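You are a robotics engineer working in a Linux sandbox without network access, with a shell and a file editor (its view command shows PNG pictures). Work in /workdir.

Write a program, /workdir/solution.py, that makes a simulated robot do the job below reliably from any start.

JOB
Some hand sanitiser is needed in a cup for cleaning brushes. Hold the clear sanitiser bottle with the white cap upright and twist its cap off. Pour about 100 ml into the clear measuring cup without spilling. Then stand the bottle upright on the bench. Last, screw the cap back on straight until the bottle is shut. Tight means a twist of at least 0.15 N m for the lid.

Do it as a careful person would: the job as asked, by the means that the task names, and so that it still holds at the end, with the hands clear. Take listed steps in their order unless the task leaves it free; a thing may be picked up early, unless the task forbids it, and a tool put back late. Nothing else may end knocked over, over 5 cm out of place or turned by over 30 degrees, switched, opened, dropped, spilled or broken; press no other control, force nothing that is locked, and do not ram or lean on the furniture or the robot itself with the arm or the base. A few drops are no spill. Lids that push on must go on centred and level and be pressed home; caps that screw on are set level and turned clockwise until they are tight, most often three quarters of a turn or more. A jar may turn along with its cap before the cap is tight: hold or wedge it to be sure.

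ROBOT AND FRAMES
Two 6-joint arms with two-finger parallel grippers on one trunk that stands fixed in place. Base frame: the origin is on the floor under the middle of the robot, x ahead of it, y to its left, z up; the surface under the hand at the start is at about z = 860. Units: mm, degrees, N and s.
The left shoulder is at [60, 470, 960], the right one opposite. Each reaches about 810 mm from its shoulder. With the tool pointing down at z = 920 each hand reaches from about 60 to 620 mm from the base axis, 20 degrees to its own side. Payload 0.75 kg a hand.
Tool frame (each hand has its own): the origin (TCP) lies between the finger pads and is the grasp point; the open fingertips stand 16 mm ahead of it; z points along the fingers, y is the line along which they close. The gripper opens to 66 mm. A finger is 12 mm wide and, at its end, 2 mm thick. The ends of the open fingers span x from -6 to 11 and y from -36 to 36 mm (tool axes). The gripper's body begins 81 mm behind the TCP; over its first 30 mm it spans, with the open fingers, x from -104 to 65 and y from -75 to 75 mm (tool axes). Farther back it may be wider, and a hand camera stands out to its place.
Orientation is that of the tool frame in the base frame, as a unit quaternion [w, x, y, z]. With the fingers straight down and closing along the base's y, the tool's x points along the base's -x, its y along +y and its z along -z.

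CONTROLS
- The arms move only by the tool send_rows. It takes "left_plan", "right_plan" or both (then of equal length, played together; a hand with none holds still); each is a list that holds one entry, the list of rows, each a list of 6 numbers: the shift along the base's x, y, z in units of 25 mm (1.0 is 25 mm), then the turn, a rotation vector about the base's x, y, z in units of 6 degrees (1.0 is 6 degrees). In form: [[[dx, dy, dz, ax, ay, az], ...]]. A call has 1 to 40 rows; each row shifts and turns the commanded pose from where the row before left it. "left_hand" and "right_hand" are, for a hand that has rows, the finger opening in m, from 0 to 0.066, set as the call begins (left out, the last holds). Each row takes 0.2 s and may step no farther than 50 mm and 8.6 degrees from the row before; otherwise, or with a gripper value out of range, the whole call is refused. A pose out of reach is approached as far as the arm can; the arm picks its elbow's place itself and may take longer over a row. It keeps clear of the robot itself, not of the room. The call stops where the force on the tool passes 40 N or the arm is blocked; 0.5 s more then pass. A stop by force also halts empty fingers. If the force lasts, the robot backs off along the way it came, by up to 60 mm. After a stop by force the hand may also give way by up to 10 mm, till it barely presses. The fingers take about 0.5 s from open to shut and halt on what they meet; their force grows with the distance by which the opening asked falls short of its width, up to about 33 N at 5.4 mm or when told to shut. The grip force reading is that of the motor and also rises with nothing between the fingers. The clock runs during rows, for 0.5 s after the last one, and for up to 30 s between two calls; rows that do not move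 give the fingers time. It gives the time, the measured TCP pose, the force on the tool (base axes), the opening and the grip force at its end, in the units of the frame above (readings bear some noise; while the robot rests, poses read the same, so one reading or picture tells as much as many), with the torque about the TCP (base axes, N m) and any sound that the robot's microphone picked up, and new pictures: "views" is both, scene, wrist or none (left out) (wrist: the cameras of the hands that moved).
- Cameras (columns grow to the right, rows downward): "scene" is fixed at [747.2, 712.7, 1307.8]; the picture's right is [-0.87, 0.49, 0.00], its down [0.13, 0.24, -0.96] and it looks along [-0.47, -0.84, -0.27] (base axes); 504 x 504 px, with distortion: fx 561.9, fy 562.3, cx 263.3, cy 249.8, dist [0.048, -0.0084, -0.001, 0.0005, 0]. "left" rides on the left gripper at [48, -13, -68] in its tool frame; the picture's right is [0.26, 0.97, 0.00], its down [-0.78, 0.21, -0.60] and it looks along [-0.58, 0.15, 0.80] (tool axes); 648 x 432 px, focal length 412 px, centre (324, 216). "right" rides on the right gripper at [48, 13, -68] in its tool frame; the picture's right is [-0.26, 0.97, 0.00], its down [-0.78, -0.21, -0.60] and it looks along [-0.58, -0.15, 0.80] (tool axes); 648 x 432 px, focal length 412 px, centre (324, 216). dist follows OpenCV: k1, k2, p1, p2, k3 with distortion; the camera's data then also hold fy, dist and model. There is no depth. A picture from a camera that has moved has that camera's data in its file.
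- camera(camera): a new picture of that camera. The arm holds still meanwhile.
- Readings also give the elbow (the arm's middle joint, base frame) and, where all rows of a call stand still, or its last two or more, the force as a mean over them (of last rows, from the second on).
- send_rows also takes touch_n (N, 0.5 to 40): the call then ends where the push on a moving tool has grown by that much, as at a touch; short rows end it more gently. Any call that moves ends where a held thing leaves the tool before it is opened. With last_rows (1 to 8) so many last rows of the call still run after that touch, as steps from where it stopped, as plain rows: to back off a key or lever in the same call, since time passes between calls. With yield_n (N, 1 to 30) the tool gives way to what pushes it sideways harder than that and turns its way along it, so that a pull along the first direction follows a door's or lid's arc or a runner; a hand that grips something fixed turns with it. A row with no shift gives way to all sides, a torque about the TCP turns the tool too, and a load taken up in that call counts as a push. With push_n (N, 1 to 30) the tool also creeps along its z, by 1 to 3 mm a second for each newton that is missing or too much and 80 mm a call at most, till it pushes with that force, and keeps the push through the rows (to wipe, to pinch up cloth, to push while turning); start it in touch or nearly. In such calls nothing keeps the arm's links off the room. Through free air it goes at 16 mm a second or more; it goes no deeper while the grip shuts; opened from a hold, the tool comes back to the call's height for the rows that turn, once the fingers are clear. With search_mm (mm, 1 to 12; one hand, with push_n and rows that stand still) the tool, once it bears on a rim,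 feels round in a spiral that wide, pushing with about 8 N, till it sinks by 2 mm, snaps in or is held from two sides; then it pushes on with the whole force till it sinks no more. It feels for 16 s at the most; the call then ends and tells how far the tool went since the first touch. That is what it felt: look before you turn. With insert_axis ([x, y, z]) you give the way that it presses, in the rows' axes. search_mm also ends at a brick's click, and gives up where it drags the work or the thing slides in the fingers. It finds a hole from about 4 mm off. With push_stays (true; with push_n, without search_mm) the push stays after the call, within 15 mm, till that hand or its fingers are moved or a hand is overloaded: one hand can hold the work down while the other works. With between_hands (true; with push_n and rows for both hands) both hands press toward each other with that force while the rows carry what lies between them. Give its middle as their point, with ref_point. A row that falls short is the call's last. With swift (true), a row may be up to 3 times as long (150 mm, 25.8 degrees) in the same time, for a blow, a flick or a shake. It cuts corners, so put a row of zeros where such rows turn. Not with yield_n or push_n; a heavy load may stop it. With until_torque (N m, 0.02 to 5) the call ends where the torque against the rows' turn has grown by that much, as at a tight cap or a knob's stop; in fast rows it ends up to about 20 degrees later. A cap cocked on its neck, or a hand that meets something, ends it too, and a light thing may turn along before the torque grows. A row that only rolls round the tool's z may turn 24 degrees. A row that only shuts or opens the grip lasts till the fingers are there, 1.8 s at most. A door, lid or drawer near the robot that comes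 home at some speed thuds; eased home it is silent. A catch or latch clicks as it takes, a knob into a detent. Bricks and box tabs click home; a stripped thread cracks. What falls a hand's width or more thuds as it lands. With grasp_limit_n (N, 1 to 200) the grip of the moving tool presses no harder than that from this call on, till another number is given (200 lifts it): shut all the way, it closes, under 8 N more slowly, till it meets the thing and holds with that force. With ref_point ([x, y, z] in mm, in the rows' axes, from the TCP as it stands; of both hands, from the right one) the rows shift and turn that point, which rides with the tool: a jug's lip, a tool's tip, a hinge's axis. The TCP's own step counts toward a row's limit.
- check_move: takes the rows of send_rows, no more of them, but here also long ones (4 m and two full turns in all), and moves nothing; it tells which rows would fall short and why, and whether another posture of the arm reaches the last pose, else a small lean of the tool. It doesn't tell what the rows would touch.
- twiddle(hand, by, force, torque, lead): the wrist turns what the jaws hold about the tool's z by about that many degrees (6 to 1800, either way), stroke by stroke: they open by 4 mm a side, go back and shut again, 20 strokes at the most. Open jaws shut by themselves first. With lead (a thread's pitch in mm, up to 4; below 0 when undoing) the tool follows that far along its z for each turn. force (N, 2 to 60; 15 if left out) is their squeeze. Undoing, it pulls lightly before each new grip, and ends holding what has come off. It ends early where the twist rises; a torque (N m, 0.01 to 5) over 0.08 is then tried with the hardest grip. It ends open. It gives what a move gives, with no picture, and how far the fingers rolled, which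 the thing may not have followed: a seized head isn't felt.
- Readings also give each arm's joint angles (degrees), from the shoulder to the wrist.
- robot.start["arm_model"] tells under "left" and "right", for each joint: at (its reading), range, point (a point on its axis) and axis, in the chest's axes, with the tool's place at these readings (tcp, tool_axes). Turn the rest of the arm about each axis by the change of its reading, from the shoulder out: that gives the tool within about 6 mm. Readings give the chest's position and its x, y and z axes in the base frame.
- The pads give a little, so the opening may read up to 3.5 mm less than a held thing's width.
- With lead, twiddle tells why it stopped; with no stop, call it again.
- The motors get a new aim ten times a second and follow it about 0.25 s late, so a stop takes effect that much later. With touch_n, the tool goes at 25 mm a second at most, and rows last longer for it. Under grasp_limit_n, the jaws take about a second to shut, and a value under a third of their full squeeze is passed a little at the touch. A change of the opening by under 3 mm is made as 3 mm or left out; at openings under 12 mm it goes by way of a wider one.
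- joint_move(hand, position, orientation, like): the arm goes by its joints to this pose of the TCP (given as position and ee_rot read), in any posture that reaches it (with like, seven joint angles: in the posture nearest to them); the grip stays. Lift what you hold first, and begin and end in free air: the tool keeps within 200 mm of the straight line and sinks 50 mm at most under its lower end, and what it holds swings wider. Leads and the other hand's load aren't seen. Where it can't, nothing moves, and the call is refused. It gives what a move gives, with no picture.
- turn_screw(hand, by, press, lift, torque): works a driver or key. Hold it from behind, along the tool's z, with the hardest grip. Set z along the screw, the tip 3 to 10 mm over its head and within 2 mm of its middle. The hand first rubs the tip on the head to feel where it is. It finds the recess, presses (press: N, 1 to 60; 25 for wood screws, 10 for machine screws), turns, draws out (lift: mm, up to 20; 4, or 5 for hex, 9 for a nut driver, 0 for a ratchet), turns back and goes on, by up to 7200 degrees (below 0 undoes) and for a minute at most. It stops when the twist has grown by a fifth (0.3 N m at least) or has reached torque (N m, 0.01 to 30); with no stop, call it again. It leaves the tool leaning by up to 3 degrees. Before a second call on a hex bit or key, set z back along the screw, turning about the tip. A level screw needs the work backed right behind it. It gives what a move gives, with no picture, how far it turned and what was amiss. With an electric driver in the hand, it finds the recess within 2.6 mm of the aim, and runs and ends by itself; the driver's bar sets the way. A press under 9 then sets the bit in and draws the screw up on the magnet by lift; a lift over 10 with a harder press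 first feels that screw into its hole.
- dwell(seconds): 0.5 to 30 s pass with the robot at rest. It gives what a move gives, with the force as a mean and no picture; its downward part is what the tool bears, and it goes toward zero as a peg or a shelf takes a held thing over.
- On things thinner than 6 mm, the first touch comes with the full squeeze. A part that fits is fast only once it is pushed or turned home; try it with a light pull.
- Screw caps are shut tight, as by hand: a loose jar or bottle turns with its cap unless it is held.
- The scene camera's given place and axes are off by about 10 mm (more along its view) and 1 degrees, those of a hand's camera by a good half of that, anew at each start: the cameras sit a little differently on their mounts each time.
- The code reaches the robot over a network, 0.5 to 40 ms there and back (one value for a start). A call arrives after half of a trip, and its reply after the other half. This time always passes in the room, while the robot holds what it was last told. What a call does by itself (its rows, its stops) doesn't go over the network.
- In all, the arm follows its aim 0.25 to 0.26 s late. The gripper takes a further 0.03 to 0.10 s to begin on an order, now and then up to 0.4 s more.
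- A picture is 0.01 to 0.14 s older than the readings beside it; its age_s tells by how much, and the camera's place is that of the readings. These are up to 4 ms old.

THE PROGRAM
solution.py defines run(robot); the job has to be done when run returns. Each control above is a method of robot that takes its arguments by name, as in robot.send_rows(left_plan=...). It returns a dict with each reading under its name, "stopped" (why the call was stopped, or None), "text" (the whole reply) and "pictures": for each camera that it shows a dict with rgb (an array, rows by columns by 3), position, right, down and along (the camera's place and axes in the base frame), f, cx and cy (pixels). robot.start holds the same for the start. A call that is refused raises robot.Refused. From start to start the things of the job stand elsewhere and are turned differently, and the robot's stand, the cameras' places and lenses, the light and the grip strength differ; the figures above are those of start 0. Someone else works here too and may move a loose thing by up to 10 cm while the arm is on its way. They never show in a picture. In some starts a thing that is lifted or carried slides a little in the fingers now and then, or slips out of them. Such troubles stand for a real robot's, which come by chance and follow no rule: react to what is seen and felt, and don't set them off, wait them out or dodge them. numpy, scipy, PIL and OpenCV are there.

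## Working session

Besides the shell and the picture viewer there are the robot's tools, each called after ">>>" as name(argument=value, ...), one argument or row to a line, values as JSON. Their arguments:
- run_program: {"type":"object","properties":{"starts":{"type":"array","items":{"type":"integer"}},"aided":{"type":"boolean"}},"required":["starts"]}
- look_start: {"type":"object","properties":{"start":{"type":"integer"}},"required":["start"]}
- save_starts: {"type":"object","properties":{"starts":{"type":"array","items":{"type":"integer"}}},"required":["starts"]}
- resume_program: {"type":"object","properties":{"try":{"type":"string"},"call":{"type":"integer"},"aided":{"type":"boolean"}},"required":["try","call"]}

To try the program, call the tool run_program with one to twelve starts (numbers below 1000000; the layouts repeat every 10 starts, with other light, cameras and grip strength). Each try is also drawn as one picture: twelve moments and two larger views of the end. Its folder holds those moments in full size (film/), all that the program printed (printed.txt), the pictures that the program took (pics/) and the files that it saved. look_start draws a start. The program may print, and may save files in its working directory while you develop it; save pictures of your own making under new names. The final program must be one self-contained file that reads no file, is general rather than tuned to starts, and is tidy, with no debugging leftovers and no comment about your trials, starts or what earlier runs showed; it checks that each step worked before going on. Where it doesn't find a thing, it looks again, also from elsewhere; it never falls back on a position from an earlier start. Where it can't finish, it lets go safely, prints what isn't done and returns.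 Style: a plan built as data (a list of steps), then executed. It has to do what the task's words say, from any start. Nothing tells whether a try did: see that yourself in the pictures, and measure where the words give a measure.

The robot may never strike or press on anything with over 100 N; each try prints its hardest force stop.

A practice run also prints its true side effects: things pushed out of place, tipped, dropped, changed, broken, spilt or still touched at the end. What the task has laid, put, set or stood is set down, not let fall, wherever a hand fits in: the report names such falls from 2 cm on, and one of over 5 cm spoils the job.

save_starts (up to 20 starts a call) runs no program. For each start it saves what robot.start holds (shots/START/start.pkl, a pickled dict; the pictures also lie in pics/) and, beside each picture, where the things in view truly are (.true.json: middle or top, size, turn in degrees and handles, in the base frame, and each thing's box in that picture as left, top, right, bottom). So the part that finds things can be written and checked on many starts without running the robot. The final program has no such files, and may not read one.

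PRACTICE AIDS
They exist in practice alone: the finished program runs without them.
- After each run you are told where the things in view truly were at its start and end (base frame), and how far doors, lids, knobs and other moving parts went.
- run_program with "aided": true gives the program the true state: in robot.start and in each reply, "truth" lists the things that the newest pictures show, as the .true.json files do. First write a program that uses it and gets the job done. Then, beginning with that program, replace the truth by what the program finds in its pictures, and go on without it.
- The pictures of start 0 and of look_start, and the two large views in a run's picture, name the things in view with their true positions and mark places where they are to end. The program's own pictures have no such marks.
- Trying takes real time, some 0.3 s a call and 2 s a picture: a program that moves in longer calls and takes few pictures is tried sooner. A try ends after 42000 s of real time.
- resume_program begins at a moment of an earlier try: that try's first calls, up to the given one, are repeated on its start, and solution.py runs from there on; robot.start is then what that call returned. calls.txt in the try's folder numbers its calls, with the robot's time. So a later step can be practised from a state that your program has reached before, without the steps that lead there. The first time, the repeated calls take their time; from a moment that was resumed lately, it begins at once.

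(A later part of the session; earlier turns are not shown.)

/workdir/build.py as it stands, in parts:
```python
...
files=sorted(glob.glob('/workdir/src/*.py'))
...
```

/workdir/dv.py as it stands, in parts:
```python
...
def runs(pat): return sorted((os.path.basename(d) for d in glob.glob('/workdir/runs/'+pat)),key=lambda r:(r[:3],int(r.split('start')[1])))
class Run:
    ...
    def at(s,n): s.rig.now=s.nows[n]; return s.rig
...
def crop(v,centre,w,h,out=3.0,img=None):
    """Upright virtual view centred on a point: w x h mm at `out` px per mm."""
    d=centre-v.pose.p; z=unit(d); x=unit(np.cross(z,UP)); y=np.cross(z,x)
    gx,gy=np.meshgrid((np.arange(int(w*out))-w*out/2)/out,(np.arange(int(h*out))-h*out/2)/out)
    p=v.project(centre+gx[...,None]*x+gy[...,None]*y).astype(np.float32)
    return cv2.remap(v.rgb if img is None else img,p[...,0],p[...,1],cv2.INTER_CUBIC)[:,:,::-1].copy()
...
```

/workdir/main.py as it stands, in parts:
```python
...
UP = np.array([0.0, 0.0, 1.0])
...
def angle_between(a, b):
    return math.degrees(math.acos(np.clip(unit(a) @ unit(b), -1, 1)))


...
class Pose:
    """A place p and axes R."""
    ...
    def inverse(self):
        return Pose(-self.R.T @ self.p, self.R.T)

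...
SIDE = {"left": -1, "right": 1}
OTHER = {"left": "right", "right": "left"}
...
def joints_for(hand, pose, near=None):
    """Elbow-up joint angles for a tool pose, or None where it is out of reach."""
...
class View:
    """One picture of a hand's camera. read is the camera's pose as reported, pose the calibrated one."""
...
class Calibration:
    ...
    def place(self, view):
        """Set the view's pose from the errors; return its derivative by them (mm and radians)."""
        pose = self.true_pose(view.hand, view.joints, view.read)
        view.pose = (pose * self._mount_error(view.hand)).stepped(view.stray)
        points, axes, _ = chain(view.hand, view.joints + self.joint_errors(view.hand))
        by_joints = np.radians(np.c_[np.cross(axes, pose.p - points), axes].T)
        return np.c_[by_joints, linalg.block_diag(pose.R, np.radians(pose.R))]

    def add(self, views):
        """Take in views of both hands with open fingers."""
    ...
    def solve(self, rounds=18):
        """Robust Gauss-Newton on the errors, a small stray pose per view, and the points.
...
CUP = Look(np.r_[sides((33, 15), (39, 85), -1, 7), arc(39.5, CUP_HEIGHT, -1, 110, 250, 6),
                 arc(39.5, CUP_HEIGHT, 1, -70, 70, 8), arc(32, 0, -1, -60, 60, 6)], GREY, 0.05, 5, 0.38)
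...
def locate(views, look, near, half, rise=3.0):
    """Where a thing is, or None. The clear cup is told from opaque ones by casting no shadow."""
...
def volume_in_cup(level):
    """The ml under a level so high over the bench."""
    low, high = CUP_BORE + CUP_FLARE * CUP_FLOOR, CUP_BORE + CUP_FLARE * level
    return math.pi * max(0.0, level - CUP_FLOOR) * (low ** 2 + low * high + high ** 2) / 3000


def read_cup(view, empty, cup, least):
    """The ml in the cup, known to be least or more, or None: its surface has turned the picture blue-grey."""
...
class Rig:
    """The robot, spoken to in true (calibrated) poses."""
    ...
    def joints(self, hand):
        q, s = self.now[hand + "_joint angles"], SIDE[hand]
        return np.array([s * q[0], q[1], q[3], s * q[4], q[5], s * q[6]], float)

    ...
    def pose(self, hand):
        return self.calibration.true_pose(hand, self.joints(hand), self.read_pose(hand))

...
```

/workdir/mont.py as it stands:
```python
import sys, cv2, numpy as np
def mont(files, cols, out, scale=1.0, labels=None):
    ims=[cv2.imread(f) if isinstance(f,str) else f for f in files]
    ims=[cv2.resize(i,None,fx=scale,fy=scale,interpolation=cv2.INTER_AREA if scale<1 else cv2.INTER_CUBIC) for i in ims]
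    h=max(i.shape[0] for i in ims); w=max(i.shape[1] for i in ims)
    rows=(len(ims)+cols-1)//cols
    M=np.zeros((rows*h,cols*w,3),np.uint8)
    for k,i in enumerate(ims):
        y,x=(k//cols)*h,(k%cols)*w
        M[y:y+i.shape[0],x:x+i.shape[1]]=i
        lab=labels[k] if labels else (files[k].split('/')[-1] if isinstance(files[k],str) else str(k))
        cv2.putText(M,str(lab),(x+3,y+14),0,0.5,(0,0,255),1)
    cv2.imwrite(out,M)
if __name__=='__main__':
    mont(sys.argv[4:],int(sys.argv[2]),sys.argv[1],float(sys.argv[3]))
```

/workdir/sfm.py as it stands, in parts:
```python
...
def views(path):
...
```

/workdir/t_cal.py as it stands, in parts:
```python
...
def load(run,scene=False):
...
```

```bash
cd /workdir && for d in runs/*; do echo -n "$(basename $d):$(ls $d/pics 2>/dev/null | wc -l)$( [ -f $d/log.pkl ] && echo L) "; done; echo; ls src; cat dv.py; cat build.py; cat dev_solution.py; cat runs/014_start41/pics/000_left.json; ls shots
```

```text
002_start0:0L 003_start0:0 003_start4:0 004_start0:0 004_start1:0 004_start2:0 004_start3:0 004_start4:0 004_start5:0 005_start0:0 005_start4:0 006_start0:0L 007_start0:0 007_start1:0 007_start2:0L 007_start3:0 007_start6:0 007_start7:0 008_start10:0L 008_start11:0L 008_start12:0L 008_start13:0L 008_start14:0L 008_start15:0L 008_start16:0L 008_start17:0L 008_start18:0L 008_start19:0L 008_start4:0L 008_start5:0L 009_start20:0L 009_start21:0L 009_start22:0L 009_start24:0L 009_start26:0L 009_start27:0L 010_start20:0L 010_start21:0L 010_start22:0L 010_start23:0L 010_start24:0L 010_start25:0L 010_start26:0L 010_start27:0L 010_start28:0L 010_start29:0L 011_start25:0L 012_start20:0 012_start21:0L 012_start22:0L 012_start23:0L 012_start24:0L 012_start25:0L 012_start29:0L 012_start30:0L 012_start31:0L 012_start32:0L 013_start40:176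 014_start41:192 014_start42:182 014_start45:170 014_start46:178 
0_head.py
a_geometry.py
b_calib.py
c_edges.py
d_find.py
e_motion.py
f_plan.py
g_steps.py
h_run.py
z_dev.py
"""dev: load a run's log, calibrate from its survey, give calibrated Views."""
import harness,pickle,os,glob
from main import *
from mont import mont
np.set_printoptions(precision=1,suppress=True,linewidth=200)
def runs(pat): return sorted((os.path.basename(d) for d in glob.glob('/workdir/runs/'+pat)),key=lambda r:(r[:3],int(r.split('start')[1])))
class Run:
    def __init__(s,run,ncal=18):
        s.name=run; s.L=harness.read(run); s.rig=Rig(type('R',(),{'start':harness.unpack(s.L[0][2])})); s.nows=[]; now=None; s.T=[]; tap=harness.Tap.__new__(harness.Tap); tap.__dict__['truth']={}
        for name,kw,r in s.L:
            if 'left_position' in r: now=r
            s.nows.append(now); tap._t(r); s.T.append(dict(tap.truth))
        f=f'/workdir/runs/{run}/cal.pkl'; C=s.cal=s.rig.calibration
        s.survey=[s.view(n,c) for n in range(ncal+1) for c in s.L[n][2].get('pictures',{}) if c!='scene']
        if os.path.exists(f):
            C.errors,C.free,C.lift,st,s.good=pickle.load(open(f,'rb'))
            for v,k in zip(s.survey,st): v.stray=k; v.free=C.free[v.hand]; C.place(v)
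        else:
            C.add(s.survey); s.good=C.solve(); pickle.dump((C.errors,C.free,C.lift,[v.stray for v in s.survey],s.good),open(f,'wb'))
    def at(s,n): s.rig.now=s.nows[n]; return s.rig
    def cams(s,cam): return [n for n,(_,_,r) in enumerate(s.L) if cam in r.get('pictures',{})]
    def tags(s,tag): return [int(l.split()[0]) for l in open(f'/workdir/runs/{s.name}/out.txt') if l[0].isdigit() and l.split(' ',1)[1].startswith(tag+' ')]
    def last(s,n,cam): return max(k for k in s.cams(cam) if k<=n)
    def view(s,n,c=None):
        P=harness.unpack(s.L[n][2])['pictures']; c=c or list(P)[0]; rig=s.at(n)
        if c=='scene': return View(c,P[c],None)
        v=View(c,P[c],rig.joints(c)); v.free=rig.calibration.free.get(c,v.free); rig.calibration.place(v); return v
    def foot(s,n,k='mixing cup'): return np.r_[s.T[n][k]['centre'][:2],860.]
def crop(v,centre,w,h,out=3.0,img=None):
    """Upright virtual view centred on a point: w x h mm at `out` px per mm."""
    d=centre-v.pose.p; z=unit(d); x=unit(np.cross(z,UP)); y=np.cross(z,x)
    gx,gy=np.meshgrid((np.arange(int(w*out))-w*out/2)/out,(np.arange(int(h*out))-h*out/2)/out)
    p=v.project(centre+gx[...,None]*x+gy[...,None]*y).astype(np.float32)
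    return cv2.remap(v.rgb if img is None else img,p[...,0],p[...,1],cv2.INTER_CUBIC)[:,:,::-1].copy()
def seen(v,p,m=0):
    x,y=v.project(p); return m<=x<648-m and m<=y<432-m and v.free[int(y),int(x)]>0
def out(ims,cols,labels=None,scale=1.0): mont(ims,cols,'view/a.png',scale,labels)
def drawn(v,outline,centre,at,w,h,o=3.0,axis=UP,img=None):
    """crop with an outline's points drawn."""
    im=crop(v,at,w,h,o,img); pts=trace(v,outline,centre,axis)[0][0]
    z=unit(at-v.pose.p); x=unit(np.cross(z,UP)); y=np.cross(z,x); d=pts-v.pose.p; d=d/(d@z)[:,None]*np.linalg.norm(at-v.pose.p)
    for a,b in zip(d@x,d@y): cv2.circle(im,(int((a+w/2)*o*16),int((b+h/2)*o*16)),12,(0,0,255),-1,cv2.LINE_AA,4)
    return im
"""src/*.py -> main.py (with #D debug lines) and final.py (without)."""
import glob
files=sorted(glob.glob('/workdir/src/*.py'))
open('/workdir/main.py','w').write('\n\n'.join(open(f).read() for f in files))
src='\n\n'.join(open(f).read() for f in files if 'z_dev' not in f)
open('/workdir/final.py','w').write(''.join(l for l in src.splitlines(True) if not l.rstrip().endswith('#D')))
import sys,os
sys.path.insert(0,'/workdir')
import harness,main
import numpy as np
START=int(os.getcwd().split('start')[-1])
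def after(index,fault):
    step=main.PLAN[index]; left=[fault]
    def action(job):
        step.action(job)
        if left: print('FAULT after',step.name); left.pop()(job)
    main.PLAN[index]=step._replace(action=action)
def trouble(job): raise main.Trouble('forced')
def shift(name,by): return lambda job: setattr(job,name,getattr(job,name)+np.array(by,float))
def faults():
    if START==20: after(0,trouble); after(1,shift('bottle',[-40,-75,0]))
    if START==21: after(5,main.back_off)
    if START==23:
        check=main.Job.check_grip; left=[1]
        def once(job):
            check(job)
            if left and job.tilt()>45: left.pop(); print('FAULT slid'); main.set_bottle_down_here(job); main.close_again(job,main.heading_of(job.rig.pose(job.holder).R[:,2])); raise main.Trouble('forced')
        main.Job.check_grip=once
    if START==24: after(5,shift('cup',[-50,70,0])); after(7,shift('cap',[70,-60,0]))
def go(tap):
    if os.path.exists('/workdir/FAULTS'): faults()
    main.TAP.append(tap); main.run(tap)
def run(robot): harness.run(robot,go)
{"position": [228.4, 78.7, 1229.2], "right": [-0.2548, 0.967, 0.0118], "down": [0.7806, 0.1984, 0.5928], "along": [0.5709, 0.1603, -0.8053], "f": 412.0, "cx": 324.0, "cy": 216.0, "age_s": 0.104}0
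1
10
11
12
13
14
15
16
17
18
19
2
3
4
40
41
42
45
46
5
6
7
8
9
```

```bash
cd /workdir && cat harness.py | head -70; sed -n '/^def read_cup/,/^def map_bench/p' src/d_find.py; sed -n '/^def dose/,/^def pick_cap_up/p' src/g_steps.py; cat src/z_dev.py; ls -la runs/012_start31 runs/008_start10; grep -n "dose\|still\|level" runs/012_start31/out.txt | head -40
```

```text
"""Dev harness: records calls to log.pkl (streamed), stdout to out.txt; can replay a log up to a call and go on live."""
import os
os.environ['OMP_NUM_THREADS']=os.environ['OPENBLAS_NUM_THREADS']='1'
import sys,pickle,shutil,traceback,time,cv2,numpy as np
cv2.setNumThreads(1)
np.set_printoptions(precision=1,suppress=True,linewidth=200)
def pack(r):
    r=dict(r); r['pictures']={c:{**p,'rgb':cv2.imencode('.png',np.ascontiguousarray(p['rgb']),[cv2.IMWRITE_PNG_COMPRESSION,1])[1]} for c,p in r.get('pictures',{}).items()}; return r
def unpack(r):
    r=dict(r); r['pictures']={c:{**p,'rgb':cv2.imdecode(p['rgb'],1)} for c,p in r.get('pictures',{}).items()}; return r
def read(run):
    out=[]
    with open(run if run.endswith('.pkl') else f'/workdir/runs/{run}/log.pkl','rb') as f:
        while True:
            try: out.append(pickle.load(f))
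            except (EOFError,pickle.UnpicklingError): return out
class EndOfLog(BaseException): pass
class Refused(Exception): pass
class Tap:
    def __init__(s,robot,old=None,upto=None,save=True):
        s._r=robot; s.t=0.0; s._old=old; s._upto=(len(old)-1 if upto is None else upto) if old else 0; s.n=0
        s.Refused=robot.Refused if robot else Refused
        s.start=unpack(old[0][2]) if old else robot.start
        s._f=open('log.pkl','wb') if save else None; s._w('start',{},pack(s.start)); s.truth={}; s._t(s.start)
    def _w(s,*x):
        if s._f: pickle.dump(x,s._f); s._f.flush()
    def _t(s,r):
        for t in r.get('truth') or []:
            if t['name'] in('sanitiser bottle','lid','mixing cup'):
                k=t['name']; old=s.truth.get(k)
                if k=='lid' and t['size'][0]>40: continue
                if k=='mixing cup' and t['yaw']==90 and (old is None or np.hypot(*np.subtract(old['centre'],t['centre'])[:2])>30): continue
                s.truth[k]=t
    def __getattr__(s,name):
        if name.startswith('_'): raise AttributeError(name)
        def call(**kw):
            s.n+=1
            if s.n<=s._upto:
                n,k,p=s._old[s.n]
                if n!=name: raise EndOfLog(f'replay out of step at {s.n}: {n} vs {name}')
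                s._w(n,k,p)
                if 'refused' in p: raise s.Refused(p['refused'])
                r=unpack(p)
            else:
                if s._r is None: raise EndOfLog('end')
                try: r=getattr(s._r,name)(**kw)
                except s.Refused as e: s._w(name,kw,{'refused':str(e)}); print('REFUSED',name,e); raise
                s._w(name,kw,pack(r))
            s._t(r); s.t=r.get('t',s.t)
            extra=[l for l in r['text'].split('\n') if not l.startswith(('left_','right_','chest','t: ','taken','truth')) and 'joints allow' not in l and l.strip()]
            if extra: print(f'   [{s.n} {name} t={r.get("t")}]',' | '.join(extra)[:400])
            return r
        return call
def run(robot,fn,old=None,upto=None):
    shutil.copy('/workdir/main.py','main_copy.py')
    out=sys.stdout; sys.stdout=open('out.txt','w',buffering=1); t=time.time()
    tap=Tap(robot,read(old) if old else None,upto)
    try: fn(tap)
    except BaseException: traceback.print_exc(file=sys.stdout); print('EXC',traceback.format_exc()[-150:],file=out)
    print('real %.0f s cpu %.0f s calls %d'%(time.time()-t,time.process_time(),tap.n)); sys.stdout.close(); sys.stdout=out
def read_cup(view, empty, cup, least):
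    """The ml in the cup, known to be least or more, or None: its surface has turned the picture blue-grey."""
    levels = [level for level in np.arange(1.0, 70, 0.25) if volume_in_cup(level) >= least]
    change = view.shades(0.8, REDNESS) / (empty.shades(0.8, REDNESS) + 0.05 if empty else 1)
    scores = []
    for level in levels:
        points, normals = trace(view, arc(CUP_BORE + CUP_FLARE * level, level, -1, count=48), cup)
        step = 1.3 * unit(normals[0])
        edge = np.tanh((view.sample(change, points[0] + step) - view.sample(change, points[0] - step)) / 0.06)
        scores.append(np.nan_to_num(edge).mean())
    k = np.argmax(scores)
    DEBUG('level %.2f@%.1f' % (scores[k], levels[k]))  #D
    return volume_in_cup(levels[k]) if scores[k] > 0.4 else None


def map_bench(views, known):
def dose(job, cup, tilt):
    """Tip further, slowly, till the cup is about to hold its dose; then stop the flow and read the still cup."""
    rig, rate, blind = job.rig, 0.0, 0
    time, seen = rig.now["t"], job.poured > 0
    while job.poured + 0.8 * rate < DOSE - 3 and tilt < LAST_TILT and blind < 3:
        wanted = 9.0 if job.poured < 0.7 * DOSE else 5.0
        tilt += np.clip(0.5 + 0.1 * (wanted - rate), -0.5, 0.8 if seen else 1.3)
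        rig.go(job.holder, job.pouring(tilt), rest=1)
        reading = read_cup(rig.look(job.helper), job.empty, cup, job.poured - 10)
        blind = blind + 1 if reading is None and seen else 0
        if reading is not None:
            rate = max(0.0, 0.4 * rate + 0.6 * (reading - job.poured) / (rig.now["t"] - time))
            job.poured, time, seen = reading, rig.now["t"], True
        DEBUG('dose %.1f %.1f' % (tilt, job.tilt()), reading and round(reading), '%.1f' % rate, job.held_bottle().to_world([0, 0, 178]) - cup)  #D
    tip(job, tilt - 12, pace=4, rest=8)
    reading = read_cup(rig.look(job.helper), job.empty, cup, job.poured - 20)
    DEBUG('still', reading)  #D
    if reading is None:
        raise Trouble("the level in the cup cannot be read")
    job.poured = reading
    return tilt


def pour(job):
    right_bottle(job)
    carry_bottle(job, job.pouring(0), (Job.check_grip, check_cup))
    for tilt in (28, 55):
        tip(job, tilt, rest=1)
        job.check_grip()
    tip(job, FIRST_TILT, pace=3)
    job.rig.settle(job.holder, job.pouring(FIRST_TILT), beside=3, height=4, tilt=1, tries=2)
    view, cup = see_cup(job)
    job.empty, tilt = view if job.poured == 0 else job.empty, FIRST_TILT
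    for _ in range(6):
        tilt = dose(job, cup, tilt) - 2
        if job.poured > DOSE - 8 or tilt > LAST_TILT - 3:
            break
        tip(job, tilt, pace=2.5)
    right_bottle(job)
    if job.poured < DOSE - LEEWAY:
        raise Trouble("the cup holds only %.0f ml" % job.poured)


def pick_cap_up(job):
TAP = []
def DEBUG(*a):
    if TAP: print(TAP[0].n, 't%.0f' % TAP[0].t, *a)
runs/008_start10:
total 13088
drwxr-xr-x  2 agent agent     4096 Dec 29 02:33 .
drwxr-xr-x 64 agent agent     4096 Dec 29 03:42 ..
-rw-r--r--  1 agent agent   561515 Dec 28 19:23 cal.pkl
-rw-r--r--  1 agent agent      753 Jan  1  1970 calls.txt
-rw-r--r--  1 agent agent  1025202 Jan  1  1970 film.png
-rw-r--r--  1 agent agent 11719967 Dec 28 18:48 log.pkl
-rw-r--r--  1 agent agent    30681 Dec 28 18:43 main_copy.py
-rw-r--r--  1 agent agent    28868 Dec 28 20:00 map.pkl
-rw-r--r--  1 agent agent     1569 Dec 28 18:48 out.txt
-rw-r--r--  1 agent agent        0 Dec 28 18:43 printed.txt
-rw-r--r--  1 agent agent      105 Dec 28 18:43 solution.py

runs/012_start31:
total 34720
drwxr-xr-x  2 agent agent     4096 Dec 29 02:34 .
drwxr-xr-x 64 agent agent     4096 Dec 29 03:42 ..
-rw-r--r--  1 agent agent   561515 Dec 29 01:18 cal.pkl
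-rw-r--r--  1 agent agent     4933 Jan  1  1970 calls.txt
-rw-r--r--  1 agent agent   979401 Jan  1  1970 film.png
-rw-r--r--  1 agent agent 33887552 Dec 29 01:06 log.pkl
-rw-r--r--  1 agent agent    77971 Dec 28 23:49 main_copy.py
-rw-r--r--  1 agent agent     9422 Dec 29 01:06 out.txt
-rw-r--r--  1 agent agent        0 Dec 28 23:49 printed.txt
-rw-r--r--  1 agent agent     1192 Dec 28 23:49 solution.py
62:109 t129 level 0.09@57.8
63:109 t129 dose 67.3 67.3 None 0.0 [-16.6   6.2 154.9]
64:111 t130 level 0.11@53.2
65:111 t130 dose 68.6 68.3 None 0.0 [-17.5   7.2 153.3]
66:113 t131 level 0.11@48.8
67:113 t131 dose 69.9 69.6 None 0.0 [-15.5   6.2 151.3]
68:115 t132 level 0.10@54.2
69:115 t132 dose 71.2 71.6 None 0.0 [-14.2   4.6 147.3]
70:117 t133 level 0.09@47.2
71:117 t133 dose 72.5 72.5 None 0.0 [-14.6   4.5 149. ]
72:119 t134 level 0.10@54.5
73:119 t134 dose 73.8 73.8 None 0.0 [-15.2   5.4 149.3]
74:121 t135 level 0.09@15.8
75:121 t135 dose 75.1 75.1 None 0.0 [-15.1   5.2 148.8]
76:123 t136 level 0.11@13.2
77:123 t136 dose 76.4 76.4 None 0.0 [-13.4   4.9 147.6]
78:125 t137 level 0.09@35.8
79:125 t137 dose 77.7 77.4 None 0.0 [-13.6   4.3 144.1]
80:127 t138 level 0.09@13.0
81:127 t138 dose 79.0 79.2 None 0.0 [-13.6   4.9 141.2]
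82:129 t139 level 0.10@13.5
83:129 t139 dose 80.3 80.2 None 0.0 [-13.    5.2 141.9]
84:131 t140 level 0.08@35.8
85:131 t140 dose 81.6 81.9 None 0.0 [-12.4   4.9 139.9]
86:133 t141 level 0.12@13.0
87:133 t141 dose 82.9 82.7 None 0.0 [-13.1   4.5 140.6]
88:135 t142 level 0.15@14.0
89:135 t142 dose 84.2 84.5 None 0.0 [-13.5   4.8 138.4]
90:137 t143 level 0.15@12.5
91:137 t143 dose 85.5 85.6 None 0.0 [-10.4   3.7 140.2]
92:139 t144 level 0.32@5.5
93:139 t144 dose 86.8 86.5 None 0.0 [-12.5   4.4 137.7]
94:141 t145 level 0.27@15.5
95:141 t145 dose 88.1 88.2 None 0.0 [-12.5   4.2 139.1]
96:143 t146 level 0.40@13.5
97:143 t146 dose 89.4 89.3 36 1.2 [ -9.6   4.  140.2]
98:145 t147 level 0.37@19.5
99:145 t147 dose 90.2 90.3 None 1.2 [-10.5   3.7 137.7]
100:147 t148 level 0.28@26.2
101:147 t148 dose 91.0 90.8 None 1.2 [-11.9   4.8 137.6]
```

```bash
cd /workdir && cat > pourset.py <<'EOF'
"""dev: gather the watching camera's pour pictures of each run -> pours/NAME.pkl"""
import sys, re, json, glob, os, pickle
from dv import *
os.makedirs('pours', exist_ok=True)
class PicRun:
    """A run without a log, rebuilt from its pics and the saved start."""
    def __init__(s, name):
        s.name = name; start = pickle.load(open('shots/%s/start.pkl' % name.split('start')[1], 'rb'))
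        s.rig = Rig(type('R', (), {'start': start})); s.cal = C = s.rig.calibration
        s.files = [(int(os.path.basename(f)[:3]), os.path.basename(f)[4:-4], f) for f in sorted(glob.glob(f'runs/{name}/pics/*.png')) if 'scene' not in f]
        s.near = {h: s.rig.joints(h) for h in SIDE}
        f = f'runs/{name}/cal.pkl'
        s.survey = [s.view(k) for k in range(14)]
        if os.path.exists(f):
            C.errors, C.free, C.lift, st, s.good = pickle.load(open(f, 'rb'))
            for v, k in zip(s.survey, st): v.stray = k; v.free = C.free[v.hand]; C.place(v)
        else:
            C.add(s.survey); s.good = C.solve(); pickle.dump((C.errors, C.free, C.lift, [v.stray for v in s.survey], s.good), open(f, 'wb'))
    def view(s, k):
        n, hand, f = s.files[k]; p = json.load(open(f[:-3] + 'json')); p['rgb'] = cv2.imread(f)[:, :, ::-1]
        v = View(hand, p, None); v.n = n
        v.joints = joints_for(hand, v.read * s.cal.mounts[hand].inverse())
        v.free = s.cal.free.get(hand, v.free); s.cal.place(v); return v
def slim(v):
    return dict(png=cv2.imencode('.png', v.rgb)[1], p=v.pose.p, R=v.pose.R, f=v.f, centre=v.centre, free=cv2.imencode('.png', v.free)[1], hand=v.hand)
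CUPS = {0:(377,217),1:(563,51),2:(459,133),3:(310,263),4:(524,-2),5:(391,157),6:(593,183),7:(443,-57),8:(481,225),9:(430,154)}
def longest_still(items):
    """longest run of consecutive pictures of one camera that does not move"""
    best_, cur = [], []
    for k, (hand, p) in enumerate(items):
        if cur and items[cur[-1]][0] == hand and np.linalg.norm(items[cur[-1]][1] - p) < 1.5: cur.append(k)
        else: cur = [k]
        if len(cur) > len(best_): best_ = list(cur)
    return best_
def build(name):
    start = int(name.split('start')[1]); near = np.r_[CUPS[start % 10], 860.]
    if os.path.exists(f'runs/{name}/log.pkl'):
        R = Run(name); ns = [n for n in range(len(R.L)) if R.L[n][0] == 'camera']
        items = [(list(R.L[n][2]['pictures'])[0], np.array(list(R.L[n][2]['pictures'].values())[0]['position'])) for n in ns]
        ks = longest_still(items); views = [R.view(ns[k]) for k in ks]; times = [R.nows[ns[k]]['t'] for k in ks]
        tilts = [angle_between(R.at(ns[k]).pose(OTHER[views[0].hand]).R[:, 0], -UP) for k in ks]
    elif glob.glob(f'runs/{name}/pics/*.png'):
        R = PicRun(name); items = [(h, np.array(json.load(open(f[:-3] + 'json'))['position'])) for n, h, f in R.files]
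        ks = longest_still(items); views = [R.view(k) for k in ks]
        T = [float(l.split()[1]) for l in open(f'runs/{name}/calls.txt') if 'camera' in l]; times = [T[k - 2] for k in ks]; tilts = None
    else: return
    if len(ks) < 10: return print(name, 'no pour')
    cup = locate([views[0]], CUP, near, 40)
    if cup is None: return print(name, 'no cup')
    cup = locate([views[0]], CUP, np.r_[cup[:2], 860], 8)
    pickle.dump(dict(views=[slim(v) for v in views], times=times, tilts=tilts, cup=cup), open(f'pours/{name}.pkl', 'wb'))
    print(name, len(views), cup, 'good', R.good, flush=True)
if __name__ == '__main__':
    for pat in sys.argv[1:]:
        for name in runs(pat):
            if not os.path.exists(f'pours/{name}.pkl'):
                try: build(name)
                except Exception as e: print(name, 'ERR', repr(e))
EOF
python3 build.py; time python3 pourset.py '009*' '010*' '011*' '012*' '013*' '014*' '006*' '007*'
```

```text
009_start20 no pour
009_start21 no pour
009_start22 ERR IndexError('list index out of range')
009_start24 no pour
009_start26 ERR IndexError('list index out of range')
009_start27 ERR IndexError('list index out of range')
010_start20 31 [371.4 218.9 860.5] good 1948
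010_start21 23 [565.4  47.3 860.1] good 1384
010_start22 26 [455.1 130.9 860.3] good 1530
010_start23 24 [304.5 258.7 859.9] good 1625
010_start24 28 [524.9   2.2 860.7] good 1709
010_start25 25 [393.4 169.4 860.5] good 1990
010_start26 30 [599.5 178.2 860.2] good 1677
010_start27 25 [446.5 -57.8 860.3] good 1823
010_start28 31 [485.7 219.1 860.7] good 1411
010_start29 no pour
011_start25 25 [393.4 169.4 860.5] good 1990
012_start21 24 [565.7  47.  859.5] good 1360
012_start22 29 [455.6 131.7 860.4] good 1500
012_start23 27 [308.5 257.3 856.6] good 1633
012_start24 26 [525.6   1.3 860.3] good 1818
012_start25 28 [393.8 168.8 860.1] good 1942
012_start29 28 [434.7 161.8 861.3] good 1725
012_start30 no pour
012_start31 23 [564.9  46.4 859.8] good 1366
012_start32 25 [456.3 132.4 860.8] good 1768
013_start40 26 [373.3 219.7 860.8] good 1746
014_start41 29 [568.2  43.3 858.8] good 1244
014_start42 25 [455.3 132.7 861.2] good 1640
014_start45 29 [392.7 159.5 860.5] good 1670
014_start46 24 [601.6 178.2 861.1] good 1619
006_start0 ERR KeyError('scene')
007_start2 no pour
real	0m34.409s
user	0m32.946s
sys	0m0.965s
```

```bash
cd /workdir && cat > pl.py <<'EOF'
"""dev: load pour sets"""
import pickle, glob, os
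from dv import *
def load(name):
    D = pickle.load(open(f'pours/{name}.pkl', 'rb')); vs = []
    for d in D['views']:
        v = View.__new__(View); v.rgb = cv2.imdecode(d['png'], 1); v.free = cv2.imdecode(d['free'], 0)
        v.pose = Pose(d['p'], d['R']); v.f, v.centre, v.hand = d['f'], d['centre'], d['hand']; vs.append(v)
    return vs, D['times'], D['tilts'], D['cup']
NAMES = sorted(os.path.basename(f)[:-4] for f in glob.glob('/workdir/pours/*.pkl'))
EOF
cat > t43.py <<'EOF'
from pl import *
import main
log=[]
main.DEBUG=lambda *a: log.append(a[0])
for name in NAMES:
    vs,T,tilts,cup=load(name); s=[]
    for v in vs[1:]:
        r=main.read_cup(v,vs[0],cup,0); sc,lv=log[-1][6:].split('@'); s.append('%d(%s)'%(volume_in_cup(float(lv)),sc[2:]) if float(sc)>0.2 else '.')
    print(name,' '.join(s))
EOF
python3 t43.py
```

```text
010_start20 . . . . . . . . . . . . . . 8(21) 6(36) 12(62) 40(40) 32(54) 39(46) 50(60) 53(61) 79(60) 1(47) 88(50) 90(49) 87(66) 91(67) 96(73) 105(71)
010_start21 . . . . . . . . . . . . 6(24) 8(26) 8(32) 0(22) 37(30) 44(49) 9(44) 5(46) 96(54) 105(64)
010_start22 . . . . . . . . . . . . . . . 7(26) 9(21) . 17(29) 38(62) 44(54) 56(45) 68(47) 89(50) 95(70)
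010_start23 . . . . . . . . . . . . . . . 6(32) 28(42) 50(49) 61(61) 78(57) 80(54) 97(58) 98(74)
010_start24 . . . . . . 115(22) 86(21) 116(22) 116(21) 86(23) 117(22) 118(22) 83(25) 126(26) 70(24) 123(31) 124(39) 88(31) 31(53) 0(44) 74(51) 80(62) 86(81) 91(65) 101(55) 107(63)
010_start25 . . 201(22) 201(22) . . . 190(23) . . 203(21) . . 41(28) 0(32) 21(30) 25(47) 45(59) 57(97) 67(76) 70(84) 81(61) 94(79) 91(92)
010_start26 . . . 204(21) 198(27) 203(23) 203(28) 203(29) 149(30) 149(30) 198(30) 201(32) 193(33) 197(31) 196(31) 0(63) 0(62) 20(64) 21(56) 38(77) 46(95) 55(69) 58(84) 68(80) 76(89) 85(84) 88(78) 97(74) 105(92)
010_start27 . . . . . . . . . . . . 116(22) 116(22) 117(21) 112(23) 9(35) 14(32) 43(60) 50(52) 3(52) 3(40) 108(57) 105(77)
010_start28 . . . . . . 0(25) 0(30) 0(32) 225(32) 0(34) 0(33) 0(36) 0(61) 0(53) 0(66) 0(72) 3(55) 0(65) 0(63) 53(85) 63(76) 66(74) 70(94) 71(81) 75(89) 81(86) 89(72) 96(67) 103(77)
011_start25 . . 201(22) 201(22) . . . 190(23) . . 203(21) . . 41(28) 0(32) 21(30) 25(47) 45(59) 57(97) 67(76) 70(84) 81(61) 94(79) 91(92)
012_start21 . . . . . . . . . . . . 5(21) . 6(36) 10(27) 0(34) 40(49) 55(59) 5(55) 0(50) 0(59) 105(74)
012_start22 . . . . . . . . . . . . . . . 209(24) 8(42) 8(55) 12(43) 39(67) 38(50) 42(64) 42(80) 3(44) 6(40) 3(51) 94(57) 99(80)
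012_start23 . . . . . . . . . . . . . 0(24) . 0(31) 21(54) 36(78) 52(63) 68(48) 67(59) 79(53) 82(64) 84(59) 95(75) 97(91)
012_start24 . . . . . . . . 9(22) . 8(21) 121(23) 123(24) 123(24) 127(21) 32(30) 30(25) 128(31) 128(29) 0(46) 66(52) 7(46) 6(52) 8(53) 94(50)
012_start25 . . . . . . . . 0(23) 0(21) . . 0(33) 0(55) 0(62) 0(65) 0(53) 35(83) 34(51) 44(69) 50(85) 57(74) 66(61) 76(87) 86(81) 94(78) 94(77)
012_start29 . . . . . . . 0(22) 0(22) 0(22) 0(26) 0(41) 0(63) 0(77) 0(72) 0(51) 36(45) 41(90) 41(90) 47(88) 49(78) 59(90) 70(86) 75(92) 83(90) 94(75) 96(97)
012_start31 . . . . . . . . . . . . . . . 10(31) 42(27) 36(40) 55(37) 2(46) 4(49) 98(51)
012_start32 . . . . . . . . . . . . . . . 9(27) 20(23) 16(40) 40(70) 45(57) 57(58) 80(44) 90(56) 98(77)
013_start40 . . . . . . . . . . . 112(24) 4(30) 7(45) 13(49) 36(64) 44(61) 58(42) 51(35) 66(56) 80(65) 92(42) 85(44) 94(47) 98(74)
014_start41 . . . . . . . . . . . . . . . . 19(45) 31(40) 38(31) 0(33) 0(41) 183(24) 0(28) 0(27) 0(43) 0(34) 102(52) 116(61)
014_start42 . . . . . . . . . . . . . 7(38) 21(26) 8(37) 41(46) 47(39) 46(68) 25(47) 2(47) 0(54) 0(56) 102(64)
014_start45 . . . . 121(22) . . . 3(23) 3(25) 98(23) 98(23) 98(25) 118(24) 3(42) 4(64) 7(48) 40(54) 36(43) 40(51) 41(59) 3(51) 62(57) 3(53) 80(51) 87(54) 92(69) 92(81)
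014_start46 . . . . . . . . . . . 0(28) 0(33) 0(34) 0(32) 28(58) 45(53) 55(84) 63(95) 64(71) 78(74) 94(83) 101(95)
```

```bash
cd /workdir && cat > t44.py <<'EOF'
from pl import *
import sys
ims=[];lab=[]
for name in sys.argv[1:]:
    vs,T,tilts,cup=load(name)
    for k in [0]+list(range(len(vs)-11,len(vs))):
        ims.append(crop(vs[k],cup+UP*25,88,110,1.5)); lab.append('%s %d'%(name[-2:],k))
out(ims,12,lab)
EOF
python3 t44.py 014_start41 014_start42 014_start45 012_start24 010_start27 012_start31 012_start22
```

```text
(no output)
```

View /workdir/view/a.png

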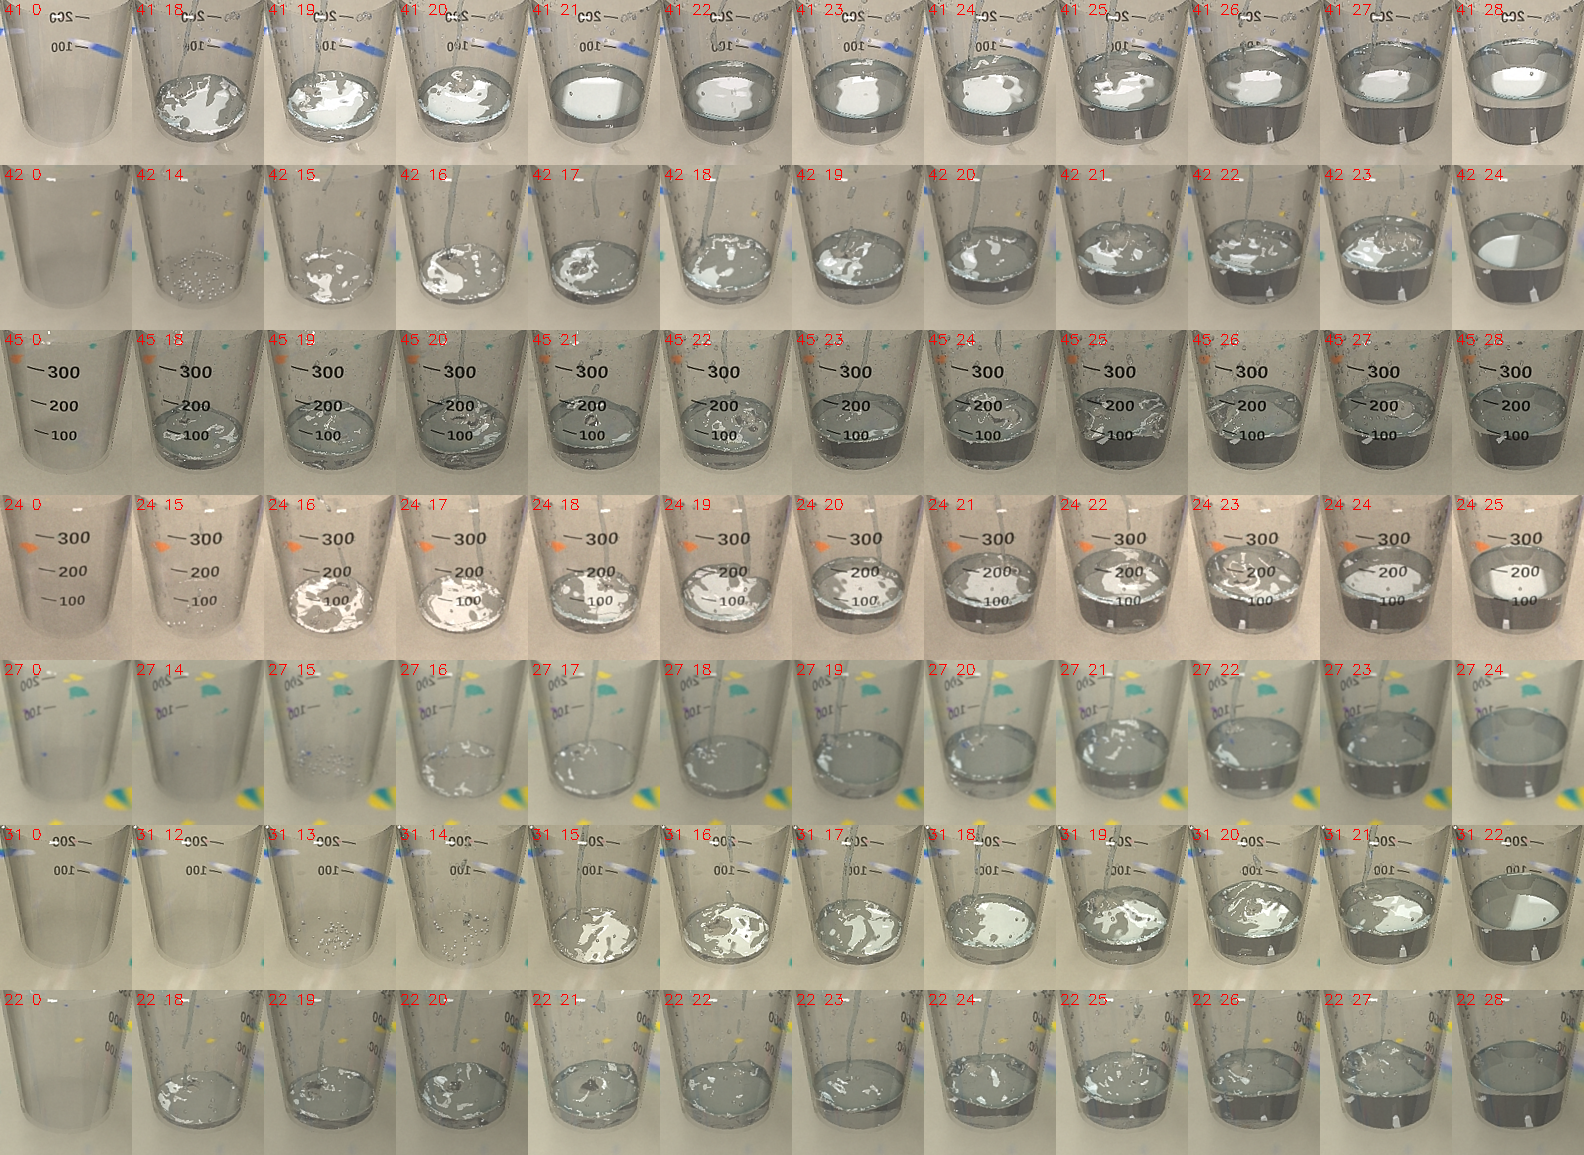

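```bash
cd /workdir && cat > t45.py <<'EOF'
from pl import *
import sys
def tint(v):
    rgb=cv2.GaussianBlur(np.float32(v.rgb),(0,0),1.0)+8
    return np.log((rgb[...,0]+0*rgb[...,1])/rgb[...,2])
ims=[];lab=[]
for name in sys.argv[1:]:
    vs,T,tilts,cup=load(name); e=tint(vs[0])
    for k in [3]+list(range(len(vs)-11,len(vs))):
        d=e-tint(vs[k]); d-=np.median(d[::4,::4]); im=np.clip(60+d*1200,0,255).astype(np.uint8)
        ims.append(crop(vs[k],cup+UP*25,88,110,1.5,np.dstack([im]*3))); lab.append('%s %d'%(name[-2:],k))
out(ims,12,lab)
EOF
python3 t45.py 014_start41 014_start42 014_start45 012_start24 010_start27 012_start31 012_start22
```

```text
(no output)
```

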